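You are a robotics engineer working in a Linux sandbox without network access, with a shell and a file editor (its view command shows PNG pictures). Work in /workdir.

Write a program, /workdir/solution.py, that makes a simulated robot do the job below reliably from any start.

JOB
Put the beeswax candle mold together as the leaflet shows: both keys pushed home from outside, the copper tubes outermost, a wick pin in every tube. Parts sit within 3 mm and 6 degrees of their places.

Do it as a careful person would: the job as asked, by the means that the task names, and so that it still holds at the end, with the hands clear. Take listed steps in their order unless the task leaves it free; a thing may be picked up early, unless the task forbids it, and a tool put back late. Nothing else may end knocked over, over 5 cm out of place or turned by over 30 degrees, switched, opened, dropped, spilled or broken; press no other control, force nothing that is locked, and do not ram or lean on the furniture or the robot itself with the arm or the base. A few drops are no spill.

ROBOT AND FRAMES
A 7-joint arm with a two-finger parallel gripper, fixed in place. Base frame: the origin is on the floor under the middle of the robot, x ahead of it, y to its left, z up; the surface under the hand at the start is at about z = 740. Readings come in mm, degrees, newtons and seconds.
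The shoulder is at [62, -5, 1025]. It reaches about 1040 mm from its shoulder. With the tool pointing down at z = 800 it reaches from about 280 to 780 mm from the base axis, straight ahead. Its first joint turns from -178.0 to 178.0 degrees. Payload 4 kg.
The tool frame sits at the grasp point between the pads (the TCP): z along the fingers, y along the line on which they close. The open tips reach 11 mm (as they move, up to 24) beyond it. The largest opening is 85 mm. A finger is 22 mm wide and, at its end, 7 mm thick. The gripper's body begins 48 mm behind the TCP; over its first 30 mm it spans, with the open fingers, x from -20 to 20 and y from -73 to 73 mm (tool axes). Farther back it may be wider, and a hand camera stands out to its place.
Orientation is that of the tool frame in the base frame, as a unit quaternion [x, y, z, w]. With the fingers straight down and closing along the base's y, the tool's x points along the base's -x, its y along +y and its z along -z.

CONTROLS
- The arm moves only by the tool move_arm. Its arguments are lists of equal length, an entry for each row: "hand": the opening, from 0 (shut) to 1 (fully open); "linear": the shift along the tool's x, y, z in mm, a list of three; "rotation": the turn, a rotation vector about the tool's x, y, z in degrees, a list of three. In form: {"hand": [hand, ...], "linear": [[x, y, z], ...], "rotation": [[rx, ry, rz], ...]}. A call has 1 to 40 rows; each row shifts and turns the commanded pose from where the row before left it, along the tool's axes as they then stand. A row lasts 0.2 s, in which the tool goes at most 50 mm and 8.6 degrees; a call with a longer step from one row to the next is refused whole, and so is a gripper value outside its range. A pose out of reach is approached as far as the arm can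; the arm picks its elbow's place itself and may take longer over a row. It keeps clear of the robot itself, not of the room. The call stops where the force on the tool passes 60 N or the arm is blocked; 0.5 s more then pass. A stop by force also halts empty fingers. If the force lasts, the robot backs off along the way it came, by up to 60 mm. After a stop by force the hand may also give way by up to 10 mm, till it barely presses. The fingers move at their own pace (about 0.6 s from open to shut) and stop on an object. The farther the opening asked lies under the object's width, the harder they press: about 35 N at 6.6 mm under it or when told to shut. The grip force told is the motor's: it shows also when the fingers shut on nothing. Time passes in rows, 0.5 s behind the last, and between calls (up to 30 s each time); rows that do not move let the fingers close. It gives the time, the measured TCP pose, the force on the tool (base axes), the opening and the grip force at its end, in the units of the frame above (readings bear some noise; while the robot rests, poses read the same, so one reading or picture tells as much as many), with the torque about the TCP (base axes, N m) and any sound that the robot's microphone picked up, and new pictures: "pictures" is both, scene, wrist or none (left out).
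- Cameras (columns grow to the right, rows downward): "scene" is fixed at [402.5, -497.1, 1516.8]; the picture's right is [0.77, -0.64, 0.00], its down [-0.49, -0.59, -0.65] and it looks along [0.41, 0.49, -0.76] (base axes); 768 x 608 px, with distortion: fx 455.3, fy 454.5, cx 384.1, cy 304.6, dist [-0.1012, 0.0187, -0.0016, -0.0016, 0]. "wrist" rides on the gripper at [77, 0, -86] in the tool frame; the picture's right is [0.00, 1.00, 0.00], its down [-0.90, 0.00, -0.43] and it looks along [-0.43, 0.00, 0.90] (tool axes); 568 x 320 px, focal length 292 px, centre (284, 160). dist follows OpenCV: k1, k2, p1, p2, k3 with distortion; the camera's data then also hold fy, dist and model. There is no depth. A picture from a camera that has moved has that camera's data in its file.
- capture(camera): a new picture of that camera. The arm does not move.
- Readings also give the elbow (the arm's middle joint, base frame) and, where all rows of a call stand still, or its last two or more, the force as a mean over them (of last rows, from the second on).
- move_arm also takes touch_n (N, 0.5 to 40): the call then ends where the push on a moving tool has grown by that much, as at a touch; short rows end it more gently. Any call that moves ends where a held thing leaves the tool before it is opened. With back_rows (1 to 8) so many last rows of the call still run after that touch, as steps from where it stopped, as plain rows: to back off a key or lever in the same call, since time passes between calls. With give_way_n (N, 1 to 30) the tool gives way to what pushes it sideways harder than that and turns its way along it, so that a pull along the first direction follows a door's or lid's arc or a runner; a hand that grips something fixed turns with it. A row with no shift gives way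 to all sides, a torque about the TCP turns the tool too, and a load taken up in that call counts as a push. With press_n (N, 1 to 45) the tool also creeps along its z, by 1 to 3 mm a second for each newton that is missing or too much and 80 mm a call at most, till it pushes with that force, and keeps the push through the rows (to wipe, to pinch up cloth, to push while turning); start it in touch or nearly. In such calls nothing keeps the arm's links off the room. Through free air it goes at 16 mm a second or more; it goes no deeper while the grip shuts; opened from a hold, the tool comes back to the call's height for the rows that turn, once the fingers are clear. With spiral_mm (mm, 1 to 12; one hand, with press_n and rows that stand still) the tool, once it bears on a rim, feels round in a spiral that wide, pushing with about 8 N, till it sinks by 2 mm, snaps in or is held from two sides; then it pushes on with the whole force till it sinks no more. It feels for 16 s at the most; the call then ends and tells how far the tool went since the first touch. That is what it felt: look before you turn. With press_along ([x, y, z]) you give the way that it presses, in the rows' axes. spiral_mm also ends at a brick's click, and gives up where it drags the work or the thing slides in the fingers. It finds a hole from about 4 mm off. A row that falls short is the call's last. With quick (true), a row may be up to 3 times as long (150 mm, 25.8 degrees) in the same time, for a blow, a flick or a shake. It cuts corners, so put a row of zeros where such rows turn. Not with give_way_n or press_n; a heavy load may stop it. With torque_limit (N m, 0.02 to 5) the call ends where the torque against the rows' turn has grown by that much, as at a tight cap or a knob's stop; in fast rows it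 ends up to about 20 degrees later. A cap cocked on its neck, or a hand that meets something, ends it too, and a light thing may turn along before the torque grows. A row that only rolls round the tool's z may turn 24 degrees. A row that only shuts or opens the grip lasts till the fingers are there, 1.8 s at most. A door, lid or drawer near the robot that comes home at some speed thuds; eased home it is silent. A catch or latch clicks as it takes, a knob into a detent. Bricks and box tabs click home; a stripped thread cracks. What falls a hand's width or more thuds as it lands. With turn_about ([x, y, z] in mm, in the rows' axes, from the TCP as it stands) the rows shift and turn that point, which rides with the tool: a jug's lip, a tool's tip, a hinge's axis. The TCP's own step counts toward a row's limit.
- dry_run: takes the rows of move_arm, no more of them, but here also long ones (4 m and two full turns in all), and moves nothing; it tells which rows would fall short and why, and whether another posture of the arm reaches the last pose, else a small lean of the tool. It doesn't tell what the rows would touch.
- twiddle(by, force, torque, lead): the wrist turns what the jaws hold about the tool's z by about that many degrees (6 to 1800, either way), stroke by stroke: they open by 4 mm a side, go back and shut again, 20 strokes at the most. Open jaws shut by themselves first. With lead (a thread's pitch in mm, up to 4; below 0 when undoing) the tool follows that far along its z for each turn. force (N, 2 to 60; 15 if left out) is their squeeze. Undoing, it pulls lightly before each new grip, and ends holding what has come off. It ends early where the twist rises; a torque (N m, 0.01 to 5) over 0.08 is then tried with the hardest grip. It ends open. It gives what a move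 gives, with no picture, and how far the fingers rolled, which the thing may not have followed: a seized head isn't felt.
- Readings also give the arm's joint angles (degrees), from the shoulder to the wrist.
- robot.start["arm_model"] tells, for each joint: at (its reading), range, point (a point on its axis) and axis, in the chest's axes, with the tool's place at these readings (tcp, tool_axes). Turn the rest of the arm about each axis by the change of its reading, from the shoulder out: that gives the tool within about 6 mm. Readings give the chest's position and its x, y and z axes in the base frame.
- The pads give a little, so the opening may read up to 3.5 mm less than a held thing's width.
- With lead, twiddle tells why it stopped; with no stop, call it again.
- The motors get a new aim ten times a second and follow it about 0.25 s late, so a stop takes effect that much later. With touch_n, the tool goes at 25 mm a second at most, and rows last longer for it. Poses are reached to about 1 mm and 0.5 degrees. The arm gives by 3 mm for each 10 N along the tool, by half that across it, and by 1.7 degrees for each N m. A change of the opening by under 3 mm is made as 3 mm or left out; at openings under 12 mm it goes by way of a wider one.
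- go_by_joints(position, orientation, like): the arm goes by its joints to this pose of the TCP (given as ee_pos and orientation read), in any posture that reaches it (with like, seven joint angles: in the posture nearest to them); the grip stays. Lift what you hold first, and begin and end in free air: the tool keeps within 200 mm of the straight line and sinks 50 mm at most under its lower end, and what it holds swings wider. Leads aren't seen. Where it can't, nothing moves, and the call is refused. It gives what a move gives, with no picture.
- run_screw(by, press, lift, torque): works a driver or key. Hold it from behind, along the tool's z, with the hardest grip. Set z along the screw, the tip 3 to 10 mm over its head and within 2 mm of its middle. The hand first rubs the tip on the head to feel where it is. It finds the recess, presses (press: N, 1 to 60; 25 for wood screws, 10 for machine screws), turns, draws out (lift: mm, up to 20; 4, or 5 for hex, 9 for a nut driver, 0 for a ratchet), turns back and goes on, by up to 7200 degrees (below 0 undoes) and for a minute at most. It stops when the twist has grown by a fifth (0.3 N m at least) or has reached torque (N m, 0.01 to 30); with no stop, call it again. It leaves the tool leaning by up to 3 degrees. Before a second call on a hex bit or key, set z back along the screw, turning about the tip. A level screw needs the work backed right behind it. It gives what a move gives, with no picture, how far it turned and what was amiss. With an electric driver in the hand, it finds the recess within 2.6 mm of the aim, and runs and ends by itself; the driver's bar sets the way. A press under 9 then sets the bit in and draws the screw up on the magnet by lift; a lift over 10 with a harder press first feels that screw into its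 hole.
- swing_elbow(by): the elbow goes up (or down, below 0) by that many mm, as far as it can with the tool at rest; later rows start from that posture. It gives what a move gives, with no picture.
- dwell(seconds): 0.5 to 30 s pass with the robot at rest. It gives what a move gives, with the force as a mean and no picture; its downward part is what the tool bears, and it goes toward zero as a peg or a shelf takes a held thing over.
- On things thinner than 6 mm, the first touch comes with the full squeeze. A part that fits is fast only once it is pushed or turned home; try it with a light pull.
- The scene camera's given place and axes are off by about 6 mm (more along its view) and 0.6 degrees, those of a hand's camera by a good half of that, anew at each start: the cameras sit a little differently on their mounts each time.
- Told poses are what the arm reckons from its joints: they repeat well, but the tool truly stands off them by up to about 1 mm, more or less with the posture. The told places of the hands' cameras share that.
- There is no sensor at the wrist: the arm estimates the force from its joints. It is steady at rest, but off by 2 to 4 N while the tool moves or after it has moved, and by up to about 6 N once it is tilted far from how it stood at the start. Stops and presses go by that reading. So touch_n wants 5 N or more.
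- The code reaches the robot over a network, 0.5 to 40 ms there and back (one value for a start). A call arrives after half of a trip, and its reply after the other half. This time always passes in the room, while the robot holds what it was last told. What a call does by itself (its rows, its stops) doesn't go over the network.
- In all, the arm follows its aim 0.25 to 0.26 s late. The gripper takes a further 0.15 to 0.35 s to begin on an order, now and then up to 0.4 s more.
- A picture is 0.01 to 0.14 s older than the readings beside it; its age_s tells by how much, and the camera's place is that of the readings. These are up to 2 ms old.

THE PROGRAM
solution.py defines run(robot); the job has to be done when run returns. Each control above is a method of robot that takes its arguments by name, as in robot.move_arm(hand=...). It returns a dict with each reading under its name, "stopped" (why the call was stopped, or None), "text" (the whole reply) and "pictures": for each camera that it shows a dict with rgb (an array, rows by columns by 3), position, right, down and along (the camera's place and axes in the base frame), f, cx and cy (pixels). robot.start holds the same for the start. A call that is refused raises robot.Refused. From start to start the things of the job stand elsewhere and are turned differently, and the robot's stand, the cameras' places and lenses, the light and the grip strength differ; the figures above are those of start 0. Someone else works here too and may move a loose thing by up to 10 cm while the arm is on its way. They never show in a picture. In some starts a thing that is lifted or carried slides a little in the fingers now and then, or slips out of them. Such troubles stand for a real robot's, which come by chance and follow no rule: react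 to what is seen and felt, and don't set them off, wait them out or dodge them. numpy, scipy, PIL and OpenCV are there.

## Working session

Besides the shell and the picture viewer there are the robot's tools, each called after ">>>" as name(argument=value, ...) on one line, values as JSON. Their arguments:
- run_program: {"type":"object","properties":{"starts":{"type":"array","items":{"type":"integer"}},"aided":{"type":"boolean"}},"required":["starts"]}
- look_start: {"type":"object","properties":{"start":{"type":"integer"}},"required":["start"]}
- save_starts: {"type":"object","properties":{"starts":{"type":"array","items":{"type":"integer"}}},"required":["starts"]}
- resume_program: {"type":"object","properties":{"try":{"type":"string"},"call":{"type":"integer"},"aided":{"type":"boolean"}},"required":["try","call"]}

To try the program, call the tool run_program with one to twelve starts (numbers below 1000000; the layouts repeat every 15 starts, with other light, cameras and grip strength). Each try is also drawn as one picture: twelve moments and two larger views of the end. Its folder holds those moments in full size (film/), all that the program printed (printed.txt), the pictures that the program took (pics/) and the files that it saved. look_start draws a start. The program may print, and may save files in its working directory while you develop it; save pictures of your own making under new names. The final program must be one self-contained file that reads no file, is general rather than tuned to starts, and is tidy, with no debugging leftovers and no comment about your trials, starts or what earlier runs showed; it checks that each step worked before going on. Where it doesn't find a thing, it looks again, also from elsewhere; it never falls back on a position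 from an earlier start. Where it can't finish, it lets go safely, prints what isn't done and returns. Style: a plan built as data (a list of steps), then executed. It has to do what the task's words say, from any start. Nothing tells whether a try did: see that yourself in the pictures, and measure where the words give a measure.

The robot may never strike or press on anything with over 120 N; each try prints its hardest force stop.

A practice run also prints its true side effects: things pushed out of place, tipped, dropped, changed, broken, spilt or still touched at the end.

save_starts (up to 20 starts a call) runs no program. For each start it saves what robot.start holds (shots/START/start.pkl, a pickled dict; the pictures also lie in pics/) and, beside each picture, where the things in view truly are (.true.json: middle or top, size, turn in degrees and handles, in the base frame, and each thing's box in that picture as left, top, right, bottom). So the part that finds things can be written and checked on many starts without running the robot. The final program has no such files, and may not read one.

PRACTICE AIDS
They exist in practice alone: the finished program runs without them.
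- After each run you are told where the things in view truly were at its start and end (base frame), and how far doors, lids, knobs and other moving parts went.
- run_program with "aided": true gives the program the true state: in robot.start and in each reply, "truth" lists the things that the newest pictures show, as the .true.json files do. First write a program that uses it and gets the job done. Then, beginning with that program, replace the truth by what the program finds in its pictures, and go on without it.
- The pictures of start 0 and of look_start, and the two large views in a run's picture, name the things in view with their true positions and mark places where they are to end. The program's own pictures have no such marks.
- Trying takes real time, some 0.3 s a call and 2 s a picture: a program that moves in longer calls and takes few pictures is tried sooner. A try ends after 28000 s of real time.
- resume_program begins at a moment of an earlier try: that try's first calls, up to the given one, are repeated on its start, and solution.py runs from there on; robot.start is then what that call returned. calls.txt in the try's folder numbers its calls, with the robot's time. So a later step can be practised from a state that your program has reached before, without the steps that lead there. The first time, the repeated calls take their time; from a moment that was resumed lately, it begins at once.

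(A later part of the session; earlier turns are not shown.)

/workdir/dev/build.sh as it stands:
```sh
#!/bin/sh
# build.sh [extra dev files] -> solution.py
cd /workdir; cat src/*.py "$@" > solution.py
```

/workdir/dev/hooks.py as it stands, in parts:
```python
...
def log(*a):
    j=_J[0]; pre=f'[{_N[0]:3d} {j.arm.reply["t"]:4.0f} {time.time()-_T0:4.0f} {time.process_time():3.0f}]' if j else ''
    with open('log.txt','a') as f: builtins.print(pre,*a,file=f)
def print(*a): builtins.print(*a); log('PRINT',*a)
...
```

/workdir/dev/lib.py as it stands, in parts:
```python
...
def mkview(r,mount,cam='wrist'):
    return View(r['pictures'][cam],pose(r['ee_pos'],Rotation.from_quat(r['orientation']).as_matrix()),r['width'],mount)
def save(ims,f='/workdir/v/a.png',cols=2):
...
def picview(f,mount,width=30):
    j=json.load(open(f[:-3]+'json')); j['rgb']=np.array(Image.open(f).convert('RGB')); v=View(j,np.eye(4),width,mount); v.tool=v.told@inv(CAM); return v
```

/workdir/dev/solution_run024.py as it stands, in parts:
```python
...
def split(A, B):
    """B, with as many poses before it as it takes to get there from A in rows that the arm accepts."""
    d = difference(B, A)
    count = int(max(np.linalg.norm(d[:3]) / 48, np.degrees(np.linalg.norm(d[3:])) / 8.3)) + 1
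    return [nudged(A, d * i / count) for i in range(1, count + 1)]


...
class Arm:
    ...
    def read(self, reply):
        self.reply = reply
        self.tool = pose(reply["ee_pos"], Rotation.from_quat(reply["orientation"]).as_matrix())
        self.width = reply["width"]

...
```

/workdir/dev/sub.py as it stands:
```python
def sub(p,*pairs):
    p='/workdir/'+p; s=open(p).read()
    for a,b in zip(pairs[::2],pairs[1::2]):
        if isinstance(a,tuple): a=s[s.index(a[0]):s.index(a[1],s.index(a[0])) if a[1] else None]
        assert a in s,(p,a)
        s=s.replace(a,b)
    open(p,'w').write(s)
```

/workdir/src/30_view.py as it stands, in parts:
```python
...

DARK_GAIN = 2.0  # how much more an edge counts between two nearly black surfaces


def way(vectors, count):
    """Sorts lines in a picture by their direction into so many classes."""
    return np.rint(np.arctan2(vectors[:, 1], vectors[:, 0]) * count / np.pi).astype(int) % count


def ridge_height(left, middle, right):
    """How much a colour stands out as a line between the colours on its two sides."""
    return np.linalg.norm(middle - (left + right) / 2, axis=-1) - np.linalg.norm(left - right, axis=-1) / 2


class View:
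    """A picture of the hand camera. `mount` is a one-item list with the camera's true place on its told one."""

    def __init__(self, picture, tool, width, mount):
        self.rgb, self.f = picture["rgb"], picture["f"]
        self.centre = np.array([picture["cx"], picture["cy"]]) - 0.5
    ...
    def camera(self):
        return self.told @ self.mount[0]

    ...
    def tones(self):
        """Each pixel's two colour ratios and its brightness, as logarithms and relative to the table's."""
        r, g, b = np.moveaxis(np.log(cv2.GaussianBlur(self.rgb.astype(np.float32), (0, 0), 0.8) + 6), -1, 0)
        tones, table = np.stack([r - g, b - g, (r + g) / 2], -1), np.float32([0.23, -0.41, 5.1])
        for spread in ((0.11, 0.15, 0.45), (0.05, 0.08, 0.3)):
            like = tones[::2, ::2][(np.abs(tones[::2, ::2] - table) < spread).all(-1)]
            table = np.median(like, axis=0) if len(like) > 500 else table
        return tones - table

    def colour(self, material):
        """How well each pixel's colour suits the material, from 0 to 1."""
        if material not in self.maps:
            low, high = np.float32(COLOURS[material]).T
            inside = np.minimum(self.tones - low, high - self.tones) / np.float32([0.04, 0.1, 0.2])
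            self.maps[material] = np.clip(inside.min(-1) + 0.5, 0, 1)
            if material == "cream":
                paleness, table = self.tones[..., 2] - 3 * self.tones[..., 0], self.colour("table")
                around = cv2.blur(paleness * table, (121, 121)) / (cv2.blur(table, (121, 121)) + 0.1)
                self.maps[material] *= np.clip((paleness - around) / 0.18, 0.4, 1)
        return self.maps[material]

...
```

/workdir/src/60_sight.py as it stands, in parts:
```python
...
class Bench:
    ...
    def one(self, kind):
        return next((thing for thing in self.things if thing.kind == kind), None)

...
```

```bash
cd /workdir && cat > dev/t47.py <<'E'
exec(open('/workdir/dev/lib.py').read())
rows=[]
for f in sorted(glob.glob('shots/*/pics/000_wrist.png'))+sorted(glob.glob('runs/*/pics/000_wrist.png')):
    v=picview(f,[np.eye(4)],85)
    r, g, b = np.moveaxis(np.log(cv2.GaussianBlur(v.rgb.astype(np.float32), (0, 0), 0.8) + 6), -1, 0)
    t=np.stack([r - g, b - g, (r + g) / 2], -1)
    est=(t-v.tones)[0,0]
    p=t[::3,::3].reshape(-1,3); p=p[(p[:,2]>4.3)&(p[:,1]-p[:,0]<-.2)]
    from scipy.spatial import cKDTree
    q=p/(0.03,0.05,0.15); k=cKDTree(q); c=q[::20]; n=k.query_ball_point(c,1,return_length=True); m=c[n.argmax()]*(0.03,0.05,0.15)
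    rows.append((f.split('/')[1].split('start')[-1],est,m,n.max()))
seen=set()
for r in sorted(rows,key=lambda r:r[2][0]):
    if r[0] in seen: continue
    seen.add(r[0]); print(r[0],r[1],r[2],r[3],'  <<<' if (np.abs(r[1]-r[2])>(.04,.07,.25)).any() else '')
E
python dev/t47.py
```

```text
86 [ 0.15 -0.34  5.03] [ 0.14 -0.34  5.01] 5374 
24 [ 0.16 -0.35  5.13] [ 0.16 -0.35  5.12] 4800 
59 [ 0.16 -0.33  5.11] [ 0.16 -0.32  5.1 ] 3905 
2011 [ 0.17 -0.36  5.05] [ 0.17 -0.35  5.04] 4057 
21 [ 0.17 -0.36  5.16] [ 0.17 -0.36  5.17] 4839 
2012 [ 0.17 -0.39  5.04] [ 0.17 -0.39  5.02] 7453 
1013 [ 0.18 -0.38  5.13] [ 0.18 -0.37  5.15] 4754 
60 [ 0.18 -0.39  5.07] [ 0.18 -0.39  5.08] 5247 
71 [ 0.18 -0.35  5.42] [ 0.18 -0.35  5.41] 4794 
65 [ 0.19 -0.38  4.99] [ 0.18 -0.37  5.  ] 4222 
37 [ 0.19 -0.34  5.13] [ 0.18 -0.33  5.14] 6258 
78 [ 0.19 -0.36  5.01] [ 0.18 -0.36  5.  ] 5971 
63 [ 0.19 -0.38  5.05] [ 0.19 -0.37  5.06] 5331 
51 [ 0.19 -0.4   5.18] [ 0.19 -0.39  5.21] 4697 
32 [ 0.19 -0.38  4.97] [ 0.19 -0.37  4.97] 3679 
2004 [ 0.19 -0.34  5.22] [ 0.19 -0.34  5.24] 4375 
2008 [ 0.19 -0.36  5.04] [ 0.19 -0.36  5.03] 4113 
94 [ 0.2  -0.37  5.35] [ 0.19 -0.37  5.36] 2841 
74 [ 0.2  -0.38  5.16] [ 0.19 -0.38  5.17] 5046 
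5 [ 0.2  -0.39  5.12] [ 0.19 -0.39  5.13] 5639 
92 [ 0.19 -0.36  5.  ] [ 0.19 -0.36  5.  ] 5972 
1002 [ 0.2  -0.37  5.22] [ 0.19 -0.37  5.23] 7617 
17 [ 0.19 -0.4   5.08] [ 0.2  -0.4   5.06] 6661 
64 [ 0.2  -0.39  4.97] [ 0.2  -0.38  4.98] 5315 
100 [ 0.2  -0.37  5.09] [ 0.2  -0.37  5.09] 5067 
2039 [ 0.2  -0.36  5.2 ] [ 0.2  -0.36  5.21] 4303 
30 [ 0.2  -0.39  5.03] [ 0.2  -0.38  5.02] 6056 
75 [ 0.2  -0.39  4.97] [ 0.2  -0.39  4.96] 4373 
27 [ 0.2  -0.39  4.99] [ 0.2  -0.38  4.99] 5185 
1005 [ 0.2  -0.4   5.13] [ 0.2  -0.39  5.13] 3088 
97 [ 0.21 -0.38  5.21] [ 0.2  -0.38  5.23] 4640 
1008 [ 0.21 -0.38  4.91] [ 0.21 -0.37  4.93] 5660 
0 [ 0.21 -0.37  5.32] [ 0.21 -0.37  5.32] 5418 
98 [ 0.21 -0.32  5.24] [ 0.21 -0.32  5.23] 6923 
1003 [ 0.21 -0.39  5.12] [ 0.21 -0.39  5.11] 3428 
85 [ 0.21 -0.35  5.12] [ 0.21 -0.35  5.12] 3593 
2032 [ 0.21 -0.35  5.16] [ 0.21 -0.35  5.18] 4376 
2009 [ 0.21 -0.38  5.15] [ 0.21 -0.38  5.16] 4828 
2014 [ 0.22 -0.39  5.09] [ 0.21 -0.38  5.09] 4710 
2023 [ 0.22 -0.37  5.06] [ 0.21 -0.37  5.07] 5399 
1010 [ 0.21 -0.39  5.23] [ 0.21 -0.39  5.23] 4460 
2021 [ 0.22 -0.37  5.18] [ 0.21 -0.37  5.17] 5304 
2030 [ 0.21 -0.37  5.11] [ 0.21 -0.36  5.11] 4277 
25 [ 0.22 -0.39  5.15] [ 0.21 -0.39  5.14] 5451 
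44 [ 0.22 -0.37  5.13] [ 0.21 -0.36  5.14] 5214 
2029 [ 0.21 -0.39  5.03] [ 0.21 -0.38  5.05] 4085 
2 [ 0.21 -0.4   5.1 ] [ 0.21 -0.4   5.06] 3531 
76 [ 0.22 -0.36  5.3 ] [ 0.22 -0.37  5.27] 2126 
62 [ 0.22 -0.38  5.09] [ 0.22 -0.38  5.09] 5177 
22 [ 0.22 -0.39  5.18] [ 0.22 -0.4   5.19] 5917 
4 [ 0.22 -0.34  5.19] [ 0.22 -0.34  5.23] 4159 
16 [ 0.22 -0.41  5.07] [ 0.22 -0.41  5.07] 2544 
29 [ 0.22 -0.37  5.14] [ 0.22 -0.37  5.12] 6567 
2013 [ 0.22 -0.39  5.02] [ 0.22 -0.39  5.01] 5107 
1000 [ 0.22 -0.42  5.08] [ 0.22 -0.42  5.07] 4887 
90 [ 0.22 -0.39  5.21] [ 0.22 -0.38  5.21] 2587 
99 [ 0.22 -0.41  5.07] [ 0.22 -0.41  5.06] 4392 
89 [ 0.22 -0.41  5.07] [ 0.22 -0.41  5.06] 5819 
52 [ 0.22 -0.37  5.17] [ 0.22 -0.37  5.18] 5249 
91 [ 0.22 -0.35  5.13] [ 0.22 -0.36  5.12] 2257 
2000 [ 0.23 -0.44  4.97] [ 0.22 -0.43  4.99] 3807 
2005 [ 0.22 -0.39  5.13] [ 0.22 -0.39  5.12] 4503 
87 [ 0.22 -0.38  5.04] [ 0.22 -0.38  5.04] 3386 
2033 [ 0.22 -0.39  5.1 ] [ 0.22 -0.39  5.09] 3298 
15 [ 0.23 -0.35  5.07] [ 0.22 -0.35  5.05] 5007 
1 [ 0.23 -0.38  5.08] [ 0.22 -0.38  5.09] 5858 
77 [ 0.23 -0.38  5.19] [ 0.22 -0.37  5.19] 3899 
1011 [ 0.23 -0.42  5.08] [ 0.22 -0.41  5.11] 5392 
79 [ 0.23 -0.39  5.07] [ 0.22 -0.39  5.07] 4394 
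9 [ 0.23 -0.4   5.18] [ 0.23 -0.4   5.17] 3840 
6 [ 0.23 -0.39  5.04] [ 0.23 -0.38  5.04] 6330 
1020 [ 0.23 -0.35  4.95] [ 0.23 -0.34  4.95] 5578 
43 [ 0.23 -0.4   5.17] [ 0.23 -0.39  5.15] 4934 
1001 [ 0.23 -0.39  5.08] [ 0.23 -0.38  5.09] 5019 
19 [ 0.23 -0.39  5.13] [ 0.23 -0.39  5.12] 5463 
11 [ 0.23 -0.39  5.11] [ 0.23 -0.39  5.1 ] 5114 
2010 [ 0.23 -0.4   5.23] [ 0.23 -0.4   5.23] 4896 
33 [ 0.23 -0.38  5.08] [ 0.23 -0.38  5.07] 6470 
2036 [ 0.23 -0.35  5.13] [ 0.23 -0.35  5.13] 5239 
54 [ 0.23 -0.4   5.19] [ 0.23 -0.4   5.19] 4785 
2038 [ 0.23 -0.4   5.15] [ 0.23 -0.39  5.18] 5365 
2034 [ 0.23 -0.42  5.24] [ 0.23 -0.42  5.23] 4841 
47 [ 0.23 -0.4   5.06] [ 0.23 -0.41  5.05] 5657 
2017 [ 0.23 -0.39  5.15] [ 0.23 -0.38  5.17] 4121 
2028 [ 0.23 -0.4   5.04] [ 0.23 -0.39  5.04] 6146 
61 [ 0.23 -0.41  5.24] [ 0.23 -0.42  5.22] 2364 
14 [ 0.23 -0.41  5.08] [ 0.23 -0.41  5.07] 3516 
39 [ 0.23 -0.38  5.14] [ 0.23 -0.38  5.14] 5234 
26 [ 0.24 -0.44  5.13] [ 0.23 -0.44  5.11] 3754 
2037 [ 0.23 -0.44  4.96] [ 0.23 -0.44  4.96] 6673 
8 [ 0.23 -0.42  5.13] [ 0.24 -0.42  5.12] 5076 
2024 [ 0.24 -0.4   5.15] [ 0.24 -0.4   5.15] 6754 
2003 [ 0.24 -0.43  5.06] [ 0.24 -0.43  5.06] 4447 
72 [ 0.24 -0.41  5.13] [ 0.24 -0.41  5.13] 3166 
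20 [ 0.24 -0.41  5.14] [ 0.24 -0.4   5.15] 3081 
2016 [ 0.24 -0.38  5.13] [ 0.24 -0.37  5.14] 4600 
2035 [ 0.24 -0.39  5.1 ] [ 0.24 -0.39  5.11] 3853 
3 [ 0.24 -0.42  5.2 ] [ 0.24 -0.42  5.18] 6398 
68 [ 0.24 -0.4   5.04] [ 0.24 -0.39  5.05] 5744 
13 [ 0.24 -0.42  5.22] [ 0.24 -0.42  5.2 ] 3011 
10 [ 0.25 -0.4   5.2 ] [ 0.24 -0.39  5.21] 5242 
18 [ 0.24 -0.41  4.98] [ 0.24 -0.41  4.97] 6093 
23 [ 0.24 -0.41  5.31] [ 0.24 -0.41  5.3 ] 3897 
1007 [ 0.25 -0.39  5.27] [ 0.25 -0.39  5.27] 3941 
2027 [ 0.24 -0.38  5.29] [ 0.25 -0.38  5.29] 4727 
1006 [ 0.25 -0.44  5.08] [ 0.25 -0.44  5.08] 4346 
2015 [ 0.25 -0.41  5.08] [ 0.25 -0.41  5.07] 4241 
2018 [ 0.25 -0.41  5.09] [ 0.25 -0.41  5.09] 4351 
2002 [ 0.25 -0.4   5.13] [ 0.25 -0.4   5.14] 5447 
28 [ 0.25 -0.47  4.96] [ 0.25 -0.47  4.96] 4923 
2025 [ 0.25 -0.4   5.09] [ 0.25 -0.4   5.1 ] 4594 
1009 [ 0.25 -0.41  5.11] [ 0.25 -0.41  5.13] 4059 
70 [ 0.25 -0.47  5.01] [ 0.25 -0.48  5.  ] 4010 
2026 [ 0.25 -0.42  5.12] [ 0.25 -0.42  5.13] 4586 
2020 [ 0.25 -0.4   5.15] [ 0.25 -0.4   5.14] 4912 
2019 [ 0.25 -0.41  5.11] [ 0.25 -0.4   5.11] 6839 
96 [ 0.26 -0.43  5.21] [ 0.25 -0.42  5.23] 4658 
12 [ 0.26 -0.39  5.31] [ 0.25 -0.39  5.29] 4386 
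1014 [ 0.26 -0.41  5.21] [ 0.26 -0.41  5.23] 4089 
2001 [ 0.26 -0.42  4.98] [ 0.26 -0.42  4.96] 4841 
7 [ 0.26 -0.39  5.18] [ 0.26 -0.38  5.15] 4500 
2007 [ 0.26 -0.42  5.25] [ 0.26 -0.42  5.24] 5866 
2022 [ 0.27 -0.39  5.18] [ 0.27 -0.4   5.18] 5979 
58 [ 0.27 -0.46  5.22] [ 0.27 -0.46  5.24] 3838 
2006 [ 0.28 -0.42  5.07] [ 0.28 -0.41  5.08] 4487 
1012 [ 0.27 -0.43  5.09] [ 0.28 -0.43  5.09] 4172 
36 [ 0.28 -0.46  5.16] [ 0.28 -0.46  5.15] 5188 
95 [ 0.34 -0.49  5.17] [ 0.35 -0.49  5.16] 4070 
2031 [ 0.23 -0.41  5.1 ] [ 0.42 -0.49  5.2 ] 5250   <<<
```

```bash
cd /workdir && grep -n "View(\|mount" src/*.py; ls runs | grep start95; cat > dev/t48.py <<'E'
exec(open('/workdir/dev/lib.py').read())
for run in sys.argv[1:]:
    fs=sorted(glob.glob(f'runs/{run}/pics/*_wrist.png'))
    for f in fs[:8]+fs[8::25]:
        v=picview(f,[np.eye(4)],85)
        r, g, b = np.moveaxis(np.log(cv2.GaussianBlur(v.rgb.astype(np.float32), (0, 0), 0.8) + 6), -1, 0)
        t=np.stack([r - g, b - g, (r + g) / 2], -1)
        print(f,(t-v.tones)[0,0],round(float((v.colour('table')>.5).mean()),2))
E
python dev/t48.py $(ls runs | grep start95)
```

```text
src/30_view.py:19:    """A picture of the hand camera. `mount` is a one-item list with the camera's true place on its told one."""
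src/30_view.py:21:    def __init__(self, picture, tool, width, mount):
src/30_view.py:30:        self.tool, self.width, self.mount = tool, width, mount
src/30_view.py:35:        return self.told @ self.mount[0]
src/35_find.py:19:def fit(T, members, belief, reaches=(4, 3, 2, 1.5, 1.5), mount=None):
src/35_find.py:21:    in the group and its looks. With `mount`, the camera's place on the hand is corrected too."""
src/35_find.py:25:        normal[:6, :6], normal[6:, 6:] = belief, stiffness(4, 0.4) if mount else stiffness(1e-4, 1e-4)
src/35_find.py:27:        if mount:
src/35_find.py:28:            pull[6:] = normal[6:, 6:] @ difference(np.eye(4), mount[0])
src/35_find.py:40:        if mount:
src/35_find.py:41:            mount[0] = nudged(mount[0], change[6:])
src/60_sight.py:21:        self.things, self.mount = [], [np.eye(4)]
src/60_sight.py:48:        self.view = View(self.arm.reply["pictures"]["wrist"], self.arm.tool, self.arm.width, self.mount)
src/60_sight.py:127:        self.things[:], self.mount[0] = [Thing("base", np.eye(4))], np.eye(4)
src/60_sight.py:128:        if self.seek_mold(views, self.table_top, self.mount):
src/60_sight.py:131:            if self.fit_mold(views + closer, WIDE, self.mount) > 0.65:
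src/60_sight.py:165:    def fit_mold(self, views, reaches=(8, 6, 4, 3, 2, 1.5, 1.5), mount=None, belief=LEVEL):
src/60_sight.py:171:        T = fit(base.pose, members, belief, reaches, mount)
src/60_sight.py:176:    def seek_mold(self, views, area, mount=None):
src/60_sight.py:178:        With `mount`, the camera's place on the hand is measured afresh for each place that is tried."""
src/60_sight.py:180:        trials = [(0.5, before, self.mount[0])]
src/60_sight.py:183:            trials.append((self.fit_mold(views, WIDE, mount), self.one("base").pose, self.mount[0]))
src/60_sight.py:184:            self.mount[0] = trials[0][2]
src/60_sight.py:185:        score, T, self.mount[0] = max(trials, key=lambda trial: trial[0])
022_start95
runs/022_start95/pics/000_wrist.png [ 0.34 -0.49  5.17] 0.43
runs/022_start95/pics/004_wrist.png [ 0.35 -0.51  5.3 ] 0.36
runs/022_start95/pics/005_wrist.png [ 0.35 -0.51  5.24] 0.39
runs/022_start95/pics/006_wrist.png [ 0.35 -0.51  5.25] 0.53
runs/022_start95/pics/008_wrist.png [ 0.35 -0.51  5.15] 0.36
runs/022_start95/pics/009_wrist.png [ 0.33 -0.45  5.28] 0.37
runs/022_start95/pics/010_wrist.png [ 0.33 -0.47  5.31] 0.43
runs/022_start95/pics/012_wrist.png [ 0.35 -0.5   5.22] 0.25
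runs/022_start95/pics/013_wrist.png [ 0.3  -0.36  5.07] 0.17
runs/022_start95/pics/060_wrist.png [ 0.35 -0.52  5.23] 0.29
runs/022_start95/pics/109_wrist.png [ 0.33 -0.5   5.24] 0.21
runs/022_start95/pics/161_wrist.png [ 0.34 -0.52  5.12] 0.36
runs/022_start95/pics/208_wrist.png [ 0.29 -0.41  5.1 ] 0.02
runs/022_start95/pics/258_wrist.png [ 0.36 -0.53  5.18] 0.11
runs/022_start95/pics/305_wrist.png [ 0.33 -0.5   5.27] 0.31
runs/022_start95/pics/350_wrist.png [ 0.35 -0.51  5.22] 0.38
runs/022_start95/pics/392_wrist.png [ 0.36 -0.51  5.27] 0.36
```

```bash
cd /workdir && cat src/60_sight.py
```

```text
# ---------------------------------------------------------------- looking

HIGH = 1080.0
SURVEY = [(480, 540, 21), (490, 290, 18), (505, 40, 15), (495, -230, 17),
          (600, -330, 40), (610, -60, 38), (600, 200, 39), (570, 450, 40)]  # x, y and outward lean of the tool
WIDE = 2 * (12, 10, 8, 8, 6, 6, 4, 4, 3, 3, 2, 2, 1.5, 1.5)


def over(support, thing):
    """Whether a thing is above the footprint of a flat support."""
    return support is not None and support.shape.distance(apply(inv(support.pose), thing.pose[:3, 3]) * (1, 1, 0) + Z) < 0


class Bench:
    """The robot at its table: what it knows of the things there, and how it moves and looks among them."""

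    def __init__(self, robot):
        self.arm = Arm(robot)
        self.things, self.mount = [], [np.eye(4)]
        self.missed = []  # things that a close look did not find; searches pass their places over
        self.planner = Planner(self.arm.kinematics, self.things, TABLE)
        self.bodies = self.planner.bodies
        self.held = self.hold = self.view = self.table_top = None
        self.swings, self.calibrated = itertools.cycle((0, 7, -7)), False

    def one(self, kind):
        return next((thing for thing in self.things if thing.kind == kind), None)

    def homes(self, kind):
        """The places that the rack or the tray has for parts of a kind."""
        carrier, poses, height = HOMES.get(kind, (None, [], 0))
        return [Place(self.one(carrier), local, height * Z, height / 4) for local in poses if self.one(carrier)]

    def haunts(self, kind):
        """Poses at which parts of a kind are likely to be."""
        return [home.pose for home in self.homes(kind)]

    @property
    def load(self):
        return self.held and (self.held.shape, self.hold)

    def picture(self):
        reply = self.arm.reply
        if "wrist" not in (reply.get("pictures") or {}):
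            self.arm.follow([], settle=1, picture=True)
        self.view = View(self.arm.reply["pictures"]["wrist"], self.arm.tool, self.arm.width, self.mount)
        return self.view

    def go(self, T):
        """Takes the hand to a pose by a clear way and returns the picture from there."""
        for _ in range(2):
            self.straighten()
            way_points = self.planner.route(self.arm.aim, T, self.arm.width, self.bodies(self.held), self.load)
            stop = self.arm.move(*way_points, step=30 if self.held else 40, settle=2, picture=True)
            if not stop:
                return self.picture()
            if not self.arm.wound:
                break
        raise Trouble(f"the arm stopped on its way: {stop}")

    def rise(self):
        """Lifts the hand high above everything on the table."""
        self.arm.move(self.planner.within_reach(shifted(self.arm.aim, max(0, HIGH - self.arm.aim[2, 3]) * Z)))

    def straighten(self):
        """Brings the arm back into its usual posture."""
        if not self.arm.wound:
            self.arm.raise_elbow()
        if self.arm.wound:
            self.rise()
            self.arm.unwind(pose((*500 * unit(self.arm.aim[:2, 3]), HIGH), pointing(-Z, heading(self.arm.aim[:3, 3]))))

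    def look(self, points, distance, without=(), like=None, seen_from=(), side=None):
        return self.go(self.planner.viewpoint(
            points, distance, self.arm.aim if like is None else like, self.view, self.bodies(self.held),
            self.bodies(self.held, *without), self.load, [view.camera[:3, 3] for view in seen_from], side))

    def look_round(self, thing, distance):
        """Pictures of a level thing and the ground round it, from four sides."""
        points = apply(thing.pose, thing.shape.skin[0][:60] * (1.3, 1.3, 1))
        return [self.look(points, distance, self.things, side=thing.pose[:3, :3] @ turn(Z, a) @ turn(Y, 30) @ Z)
                for a in (0, 90, 180, 270)]

    def overview(self):
        """Pictures of the whole table from high above, from other places than the last time."""
        swing = spin(Z, next(self.swings))
        poses = [swing @ pose((x, y, HIGH), pointing(leaning(y / 20, lean), y / 20)) for x, y, lean in SURVEY]
        self.rise()
        self.arm.unwind(poses[0])
        views = []
        for T in poses:
            self.arm.move(T, settle=2, picture=True)
            views.append(self.picture())
        return views

    def looks(self, views, *without):
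        """The views with their covers, for a study of the things that are left out of these."""
        bodies, load = self.bodies(self.held, *without), None if self.held in without else self.load
        return [(view, view.cover(bodies, load)) for view in views]

    def find(self, kind, views, area, floors, count, without=(), hints=(), anywhere=False):
        """Searches the pictures for things of a kind: anywhere, or only where no other part shows."""
        others = [thing for thing in self.things if thing is not self.held and thing not in without]
        scenery = [thing.body for thing in others if thing.kind in SCENERY]
        parts = [thing.body for thing in others if kind in STANCES and thing.kind not in CARRIERS and not anywhere]
        looks = [(view, cover * view.clear_of(scenery, 8) * view.clear_of(parts, 2))
                 for view, cover in self.looks(views, *without)]
        others += [thing for thing in self.missed if thing.kind == kind]
        return search(kind, looks, [thing.body for thing in others], area, floors, count, hints)

    def take_stock(self, kinds, views):
        """Lists the things of these kinds afresh, except for the mold and what lies within it."""
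        known = list(self.things)
        self.things[:] = self.mold + [thing for thing in known if thing not in self.mold and not thing.astray
                                      and over(self.one("base"), thing)]
        for kind in kinds:
            missing = INVENTORY[kind] - sum(thing.kind == kind for thing in self.things)
            hints = [thing.pose for thing in known if thing.kind == kind] + self.haunts(kind)
            if missing > 0:
                found = self.find(kind, views, self.table_top, [TABLE + 4 * (kind in STANCES)], missing, hints=hints)
                self.things += [Thing(kind, T) for _, T in found]

    def calibrate(self, views):
        """Finds the bare base and, by it, the camera's true place on the hand. Returns the closer looks it took."""
        self.things[:], self.mount[0] = [Thing("base", np.eye(4))], np.eye(4)
        if self.seek_mold(views, self.table_top, self.mount):
            self.take_stock(["leaflet"], views)
            closer = self.look_round(self.one("base"), 300)
            if self.fit_mold(views + closer, WIDE, self.mount) > 0.65:
                self.calibrated = True
                return closer
        raise Trouble("the base is not to be seen")

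    def survey(self):
        """Looks the whole table over."""
        views = self.overview()
        self.table_top = table_top([(view, view.cover([])) for view in views], TABLE)
        self.planner.table = TABLE + TALLEST
        try:
            if self.calibrated:
                self.take_stock(["leaflet"], views)
                self.seek_mold(views, self.table_top)
                views += self.look_round(self.one("base"), 300)
                self.fit_mold(views)
            else:
                views += self.calibrate(views)
            self.take_stock(LARGE, views)
            for thing in filter(None, map(self.one, CARRIERS)):
                views += self.look_round(thing, 350)
        finally:
            self.planner.table = TABLE
        self.take_stock(INVENTORY, views)

    @property
    def mold(self):
        return [thing for thing in self.things if thing.kind == "base" or thing.place is not None]

    def move_mold(self, T):
        level = flat(*T[:2, 3], TABLE + 12, heading(T[:3, 0]))
        for thing in self.mold:
            thing.pose = level if thing.place is None else level @ thing.place

    def fit_mold(self, views, reaches=(8, 6, 4, 3, 2, 1.5, 1.5), mount=None, belief=LEVEL):
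        """Corrects the mold's place from its wooden parts and tells how well the pictures bear it out."""
        base = self.one("base")
        self.move_mold(base.pose)
        frame = [thing for thing in self.mold if thing.kind in ("base", "end", "top")]
        members = [(thing.shape, inv(base.pose) @ thing.pose, self.looks(views, thing)) for thing in frame]
        T = fit(base.pose, members, belief, reaches, mount)
        self.move_mold(T)
        witnesses = frame + [thing for thing in self.mold if thing.kind == "pewter"]
        return max(quality(*thing.body, self.looks(views, thing)) for thing in witnesses)

    def seek_mold(self, views, area, mount=None):
        """Searches an area for the mold and puts it where the pictures bear it out best; False if they nowhere do.
        With `mount`, the camera's place on the hand is measured afresh for each place that is tried."""
        before = self.one("base").pose
        trials = [(0.5, before, self.mount[0])]
        for T in [before] + [T for _, T in self.find("base", views, area, [TABLE], 3, self.mold)]:
            self.move_mold(min((T @ twist for twist in HALF_TURN), key=lambda U: angle(U[:3, 0], before[:3, 0])))
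            trials.append((self.fit_mold(views, WIDE, mount), self.one("base").pose, self.mount[0]))
            self.mount[0] = trials[0][2]
        score, T, self.mount[0] = max(trials, key=lambda trial: trial[0])
        self.move_mold(T)
        return score > 0.5
```

```bash
cd /workdir && cat > dev/e6.py <<'E'
exec(open('dev/sub.py').read())
sub('src/30_view.py','''DARK_GAIN = 2.0  # how much more an edge counts between two nearly black surfaces
''','''DARK_GAIN = 2.0  # how much more an edge counts between two nearly black surfaces
PALE_WOOD = (0.23, -0.41, 5.1)  # the tone of such a table to a camera without a colour cast


def tones_of(rgb):
    """Each pixel's two colour ratios and its brightness, as logarithms."""
    r, g, b = np.moveaxis(np.log(cv2.GaussianBlur(rgb.astype(np.float32), (0, 0), 0.8) + 6), -1, 0)
    return np.stack([r - g, b - g, (r + g) / 2], -1)


def table_tone(tones, guess, slack=(1,)):
    """The commonest tone near a guess, sought in ever narrower ranges."""
    tones, table = tones[::2, ::2], np.float32(guess)
    for spread in [*np.outer(slack, (0.11, 0.15, 0.45)), (0.05, 0.08, 0.3)]:
        like = tones[(np.abs(tones - table) < spread).all(-1)]
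        table = np.median(like, axis=0) if len(like) > 500 else table
    return table
''',
'''    """A picture of the hand camera. `mount` is a one-item list with the camera's true place on its told one."""

    def __init__(self, picture, tool, width, mount):
''','''    """A picture of the hand camera. `mount` is a one-item list with the camera's true place on its told one,
    and `table` the table's tone to that camera."""

    def __init__(self, picture, tool, width, mount, table=PALE_WOOD):
''',
'self.tool, self.width, self.mount = tool, width, mount','self.tool, self.width, self.mount, self.table = tool, width, mount, table',
('''        """Each pixel's two colour ratios and its brightness, as logarithms and relative to the table's."""''','''    def colour(self, material):'''),
'''        """Each pixel's tone, relative to the table's."""
        tones = tones_of(self.rgb)
        return tones - table_tone(tones, self.table)

''')
sub('src/60_sight.py','''        self.things, self.mount = [], [np.eye(4)]
''','''        self.things, self.mount = [], [np.eye(4)]
        self.tone = table_tone(tones_of(robot.start["pictures"]["wrist"]["rgb"]), PALE_WOOD, slack=(2.5, 1.5, 1))
''','self.arm.tool, self.arm.width, self.mount)','self.arm.tool, self.arm.width, self.mount, self.tone)')
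E
python dev/e6.py && cat > dev/t47.py <<'E'
exec(open('/workdir/dev/lib.py').read())
from scipy.spatial import cKDTree
worst=np.zeros(3)
for f in sorted(glob.glob('shots/*/pics/000_wrist.png'))+sorted(glob.glob('runs/*/pics/000_wrist.png')):
    rgb=np.array(Image.open(f).convert('RGB'))
    for gain in ((1,1,1),(1.15,1,.9),(.87,1,1.12),(.7,.7,.7),(1.2,1.2,1.2)):
        t=tones_of(np.clip(rgb*gain,0,255))
        est=table_tone(t,PALE_WOOD,(2.5,1.5,1))
        p=t[::3,::3].reshape(-1,3); p=p[(p[:,2]>4.3+np.log(gain[1]))&(p[:,1]-p[:,0]<-.2)]
        q=p/(0.03,0.05,0.15); k=cKDTree(q); c=q[::40]; n=k.query_ball_point(c,1,return_length=True); m=c[n.argmax()]*(0.03,0.05,0.15)
        worst=np.maximum(worst,np.abs(est-m))
        if (np.abs(est-m)>(.03,.05,.15)).any() or '2031' in f: print(f,gain,est,m)
print(worst)
E
python dev/t47.py; cat dev/hooks.py | head -60
```

```text
shots/2031/pics/000_wrist.png (1, 1, 1) [ 0.42 -0.5   5.2 ] [ 0.42 -0.49  5.22]
shots/2031/pics/000_wrist.png (1.15, 1, 0.9) [ 0.39 -0.25  5.26] [ 0.56 -0.6   5.24]
shots/2031/pics/000_wrist.png (0.87, 1, 1.12) [ 0.29 -0.4   5.13] [ 0.29 -0.39  5.12]
shots/2031/pics/000_wrist.png (0.7, 0.7, 0.7) [ 0.42 -0.49  4.85] [ 0.42 -0.48  4.84]
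shots/2031/pics/000_wrist.png (1.2, 1.2, 1.2) [ 0.41 -0.52  5.35] [ 0.41 -0.52  5.35]
runs/018_start71/pics/000_wrist.png (1.15, 1, 0.9) [ 0.24 -0.45  5.45] [ 0.2  -0.44  5.47]
runs/023_start94/pics/000_wrist.png (1.2, 1.2, 1.2) [ 0.14 -0.38  5.49] [ 0.11 -0.36  5.5 ]
[0.17 0.35 0.06]


# ---- dev hooks
import time,pickle,builtins,traceback,os
np.set_printoptions(precision=1,suppress=True,linewidth=200)
_T0=time.time(); _J=[None]; _N=[0]
def log(*a):
    j=_J[0]; pre=f'[{_N[0]:3d} {j.arm.reply["t"]:4.0f} {time.time()-_T0:4.0f} {time.process_time():3.0f}]' if j else ''
    with open('log.txt','a') as f: builtins.print(pre,*a,file=f)
def print(*a): builtins.print(*a); log('PRINT',*a)
def dd(A,B,R=np.eye(3)): d=difference(A,B); return f'{R.T@d[:3]} {np.degrees(R.T@d[3:])}'
def _overlay(v,bodies,name):
    im=cv2.resize(v.rgb,None,fx=2,fy=2,interpolation=cv2.INTER_CUBIC)
    for k,(sh,T) in enumerate(bodies):
        for u in (v.edges(sh,T,v.cover([b for j,b in enumerate(bodies) if j!=k]))[1]+.5)*2-.5: cv2.circle(im,(int(round(u[0])),int(round(u[1]))),1,(0,255,255),-1)
    cv2.imwrite(f'o{_N[0]:03d}_{name}.jpg',im[...,::-1])
def _wrap(cls,name,after=None,before=None):
    f=getattr(cls,name)
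    def g(self,*a,**k):
        pre=before(self,*a,**k) if before else None
        r=f(self,*a,**k)
        if after: after(self,r,pre,*a,**k)
        return r
    setattr(cls,name,g)
def _read(self,r,pre,reply):
    if reply is not self.robot.start: _N[0]+=1
    t=reply.get('text','')
    if reply.get('stopped') or 'out of reach' in t or 'sound' in t.lower():
        log('   reply',reply.get('stopped'),'|',' '.join(l for l in t.split('\n') if 'out of reach' in l or 'sound' in l.lower())[:160],'F',np.array(self.reply['contact_force']),'w',self.width)
_wrap(Arm,'read',_read)
_wrap(Bench,'__init__',lambda self,r,p,*a:_J.__setitem__(0,self))
def _state(self,name): pickle.dump((self.mount,[(t.kind,t.pose,t.place) for t in self.things],self.table_top.corners),open(f's{_N[0]:03d}_{name}.pkl','wb'))
_wrap(Bench,'survey',lambda self,*a:(log('survey',dd(self.mount[0],np.eye(4)),{k:sum(t.kind==k for t in self.things) for k in INVENTORY if sum(t.kind==k for t in self.things)!=INVENTORY[k]}),_state(self,'survey')))
_wrap(Hand,'locate',lambda self,r,pre,th,*a,**k:log('locate',th.kind,th.pose[:3,3],'up',(100*th.pose[:3,2]).round(),'moved',round(float(apart(th.kind,th.pose,pre)),1)),lambda self,th,*a,**k:th.pose)
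_wrap(Hand,'study',lambda self,r,pre,th,*a,**k:log('  study',th.kind,round(r[0],2),dd(r[1],th.pose)))
_wrap(Job,'sits',lambda self,r,pre,th,*a:log('SEATED' if r else 'NOT SEATED',th.kind))
def _ch(self,r,pre,view): log('  hold',dd(self.hold,pre),'w',self.arm.width); _overlay(view,[self.held.body]+[t.body for t in self.mold if t.kind in('base','top','end')],'hold')
_wrap(Hand,'check_hold',_ch,lambda self,v:self.hold)
_wrap(Bench,'fit_mold',lambda self,r,pre,*a,**k:log('  mold',round(r,2),dd(self.one('base').pose,pre,pre[:3,:3])),lambda self,*a,**k:self.one('base').pose)
def _pk(self,th,g):
    a=th.pose@g.take.twist@inv(g.hold); K=self.arm.kinematics
    log(f'pick {th.kind} cost {g.cost:.1f} at {g.pinch.centre} w{g.pinch.width} tilt {angle(a[:3,2],-Z):.0f} open {g.take.opening:.0f} room {K.room(a):.0f} to',g.place.carrier and g.place.carrier.kind,g.place.pose[:3,3])
def _pt(self,pl):
    d=self.dock_at(pl); a=pl.pose@d.twist@inv(self.hold); K=self.arm.kinematics
    log(f'put cost {d.cost:.1f} tilt {angle(a[:3,2],-Z):.0f} open {d.opening:.0f} early {d.early} room {K.room(a):.0f} on',pl.carrier and pl.carrier.kind)
_wrap(Hand,'put',None,_pt)
_wrap(Job,'push_home',lambda self,*a:log('  squeezed'))
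_wrap(Hand,'shove',None,lambda self,th,tool,shift:log('SHOVE',th.kind,th.pose[:3,3],shift,tool[:3,2]))
_wrap(Job,'set_aside',None,lambda self:log('SET ASIDE'))
_wrap(Hand,'pick',None,_pk)
_ch0=Hand.check_hold
def _grip(self,r,pre,opening):
    j=_J[0]
    if opening<pre and opening>0: log('  grip err',dd(self.tool,self.aim,self.aim[:3,:3]),'F',np.array(self.reply['contact_force']))
_wrap(Arm,'grip',_grip,lambda self,o:self.opening)
def _post(self,r,pre,reply):
    q=reply['joint angles']; p=self.kinematics.posture(self.tool) if hasattr(self,'kinematics') else None
    sag=(self.kinematics.shoulder+self.kinematics.elbow(self.tool)[1])[2]-reply['elbow'][2]
    with open('joints.txt','a') as f: builtins.print(_N[0],*np.round(q),*np.round(p),round(sag),round(self.kinematics.room(self.tool)),*self.tool[:3,3].round(),*self.tool[:3,2].round(2),file=f)
_wrap(Arm,'read',_post)
```

```bash
cd /workdir && cat > dev/e6.py <<'E'
exec(open('dev/sub.py').read())
sub('src/30_view.py',('PALE_WOOD = (0.23','\n\ndef tones_of'),'',
('def table_tone(','def way('),'''def commonest_tone(rgb):
    """The tone of the pale wood that fills most of a picture of the table."""
    counts, edges = np.histogramdd(tones_of(rgb).reshape(-1, 3), (25, 14, 8), ((-0.05, 0.7), (-0.85, -0.15), (4.5, 5.7)))
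    return np.float32([edge[i:i + 2].mean() for edge, i in zip(edges, np.unravel_index(counts.argmax(), counts.shape))])


''',
'mount, table=PALE_WOOD):','mount, table):',
'''        tones = tones_of(self.rgb)
        return tones - table_tone(tones, self.table)
''','''        tones, table = tones_of(self.rgb), self.table
        for spread in ((0.11, 0.15, 0.45), (0.05, 0.08, 0.3)):
            like = tones[::2, ::2][(np.abs(tones[::2, ::2] - table) < spread).all(-1)]
            table = np.median(like, axis=0) if len(like) > 500 else table
        return tones - table
''')
sub('src/60_sight.py','table_tone(tones_of(robot.start["pictures"]["wrist"]["rgb"]), PALE_WOOD, slack=(2.5, 1.5, 1))','commonest_tone(robot.start["pictures"]["wrist"]["rgb"])')
sub('dev/lib.py',"r['width'],mount)","r['width'],mount,np.float32([.23,-.41,5.1]))",
"v=View(j,np.eye(4),width,mount);","v=View(j,np.eye(4),width,mount,commonest_tone(np.array(Image.open(os.path.dirname(f)+'/000_wrist.png').convert('RGB'))) if os.path.exists(os.path.dirname(f)+'/000_wrist.png') else np.float32([.23,-.41,5.1]));")
E
python dev/e6.py && sed -n 1,30p src/30_view.py && sed -i 's/est=table_tone(t,PALE_WOOD,(2.5,1.5,1))/est=commonest_tone(np.clip(rgb*gain,0,255))/; s/(.03,.05,.15)).any()/(.05,.07,.2)).any()/' dev/t47.py && python dev/t47.py; sed -n 60,200p dev/hooks.py; cat dev/t44.py dev/t45.py
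```

```text
# ---------------------------------------------------------------- pictures

DARK_GAIN = 2.0  # how much more an edge counts between two nearly black surfaces


def tones_of(rgb):
    """Each pixel's two colour ratios and its brightness, as logarithms."""
    r, g, b = np.moveaxis(np.log(cv2.GaussianBlur(rgb.astype(np.float32), (0, 0), 0.8) + 6), -1, 0)
    return np.stack([r - g, b - g, (r + g) / 2], -1)


def commonest_tone(rgb):
    """The tone of the pale wood that fills most of a picture of the table."""
    counts, edges = np.histogramdd(tones_of(rgb).reshape(-1, 3), (25, 14, 8), ((-0.05, 0.7), (-0.85, -0.15), (4.5, 5.7)))
    return np.float32([edge[i:i + 2].mean() for edge, i in zip(edges, np.unravel_index(counts.argmax(), counts.shape))])


def way(vectors, count):
    """Sorts lines in a picture by their direction into so many classes."""
    return np.rint(np.arctan2(vectors[:, 1], vectors[:, 0]) * count / np.pi).astype(int) % count


def ridge_height(left, middle, right):
    """How much a colour stands out as a line between the colours on its two sides."""
    return np.linalg.norm(middle - (left + right) / 2, axis=-1) - np.linalg.norm(left - right, axis=-1) / 2


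class View:
shots/2031/pics/000_wrist.png (1, 1, 1) [ 0.41 -0.47  5.18] [ 0.42 -0.49  5.22]
shots/2031/pics/000_wrist.png (1.15, 1, 0.9) [ 0.54 -0.57  5.32] [ 0.56 -0.6   5.24]
shots/2031/pics/000_wrist.png (0.87, 1, 1.12) [ 0.29 -0.38  5.18] [ 0.29 -0.39  5.12]
shots/2031/pics/000_wrist.png (0.7, 0.7, 0.7) [ 0.41 -0.47  4.88] [ 0.42 -0.48  4.84]
shots/2031/pics/000_wrist.png (1.2, 1.2, 1.2) [ 0.41 -0.52  5.32] [ 0.41 -0.52  5.35]
[0.03 0.07 0.16]
_wrap(Arm,'read',_post)
_wrap(Bench,'straighten',None,lambda self:self.arm.wound and log('WOUND',self.arm.reply['joint angles']))
_wrap(Job,'inspect',None,lambda self,step:log('=====',step.name))
_wrap(Hand,'check_rod',lambda self,r,pre:(log('  ROD',dd(self.hold,pre)),_overlay(self.view,[(self.held.shape,self.view.tool@self.hold)],'rod')),lambda self:self.hold)
_wrap(Job,'assemble',None,lambda self,step:(log('=====',step.name),_state(self,step.name.replace(' ',''))))
if os.path.exists('/workdir/dev/resume.txt'):
    _sv=Bench.survey
    def _resumed(self):
        Bench.survey=_sv
        if self.arm.robot.start['t']<1: return self.survey()
        m,th,area=pickle.load(open(open('/workdir/dev/resume.txt').read().strip(),'rb'))
        self.mount[0]=m[0]; self.things[:]=[Thing(*t) for t in th]; self.table_top=Solid(area); self.calibrated=True; self.picture()
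        for s in list(PLAN):
            for t in self.things:
                if t.place is not None and t.kind==s.kind and np.linalg.norm((t.place-s.local)[:3,3])<4: t.place[:3,3]=s.local[:3,3]; self.done[s]=t
        self.move_mold(self.one('base').pose)
        if any(s.stage>5 for s in self.done): self.done[[s for s in PLAN if s.action=='inspect'][0]]=None
    Bench.survey=_resumed
exec(open('/workdir/dev/t28.py').read())
def parts(shape,T,looks):
    colours, edges = np.zeros((2, 2, 1)); C=[]
    for view, cover in looks:
        colours += colour_votes(shape, T[None], view, cover)
        _, offset, _, contrast, ways = view.misfit(shape, T, cover, 2); C+=list(contrast)
        agreement = np.clip((contrast - 0.7) / 2, 0, 1) * np.exp(-(offset / 1.2) ** 2)
        edges += edge_votes(agreement, np.ones(len(ways)), ways, 1)
    return f'edge {(edges[0] / (edges[1] + 3)).item():.2f} colour {(colours[0] / (colours[1] + 1)).item():.2f} contrast {np.percentile(C or [0],[25,50,75])}'
def bare(run):
    fs=sorted(glob.glob(f'{run}/pics/*_wrist.png'))
    ov=overview_files(run); i=fs.index(ov[-1])
    B=Job(Fake(sv(39))); views=[picview(f,B.mount,85) for f in ov]
    B.table_top=table_top([(v,v.cover([])) for v in views],TABLE)
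    B.things[:]=[Thing('base',np.eye(4))]; B.seek_mold(views,B.table_top,B.mount)
    views+=[picview(f,B.mount,85) for f in fs[i+1:i+5]]
    print('mold',B.fit_mold(views,WIDE,B.mount)); B.take_stock(LARGE,views)
    views+=[picview(f,B.mount,85) for f in fs[i+5:i+13]]; B.take_stock(INVENTORY,views)
    return B,views,fs[i+13:]
if __name__=='__main__':
    run='runs/028_start1020'; B,views,rest=bare(run)
    for t in B.things: print(t.kind,t.pose[:3,3].round(),t.pose[:3,2],round(quality(*t.body,B.looks(views,t)),2),parts(*t.body,B.looks(views,t)))
    pickle.dump((B.mount,[(t.kind,t.pose,t.place) for t in B.things],B.table_top.corners),open('dev/s1020.pkl','wb'))
    s=B.one('strip'); ims=[]
    for f in rest[:8]:
        v=picview(f,B.mount,85); q,T=B.study(s,[v],[flat(648,407,758,0),flat(625,427,758,0)]); print(f[-13:],round(q,2),T[:3,3],parts(s.shape,T,B.looks([v],s))); ims.append(overlay(v,[(s.shape,T)],1.3))
    save(ims)
exec(open('/workdir/dev/t44.py').read().split("if __name__")[0])
for run in sys.argv[1:]:
    DARK_GAIN=2.0
    B,views,rest=bare(run); s=B.one('strip')
    pickle.dump((B.mount,[(t.kind,t.pose,t.place) for t in B.things],B.table_top.corners),open(f'dev/b_{run[-4:]}.pkl','wb'))
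    print(run,{k:sum(t.kind==k for t in B.things) for k in INVENTORY if sum(t.kind==k for t in B.things)!=INVENTORY[k]},'strip',s.pose[:3,3].round(),'table',np.median(views[-1].lab[...,0]).round())
    V=[picview(f,B.mount,85) for f in rest[:2]]
    for DARK_GAIN in (0,2.0):
        q,T=B.study(s,V,[s.pose])
        holes=max(B.study(s,V,[T@H])[0] for H in HOLE_SHIFTS)
        off=max(B.study(s,V,[T@pose((x,y,0))@spin(Z,a)])[0] for x,y,a in [(0,35,0),(0,-35,0),(16,0,0),(0,15,0),(0,0,15),(10,45,5)])
        low={k:round(min(quality(*t.body,B.looks(views,t)) for t in B.things if t.kind==k),2) for k in ('top','end','tray','pin','pewter','copper','key')}
        print('   gain',DARK_GAIN,f'true {q:.2f} holes {holes:.2f} off {off:.2f}',list(low.values()),flush=True)
```

```bash
cd /workdir && sh dev/build.sh dev/hooks.py && python -c "import solution" && awk 'length>124' src/*.py | wc -l; ls dev/resume.txt; nproc
```

```text
0
2ls: cannot access 'dev/resume.txt': No such file or directory
```

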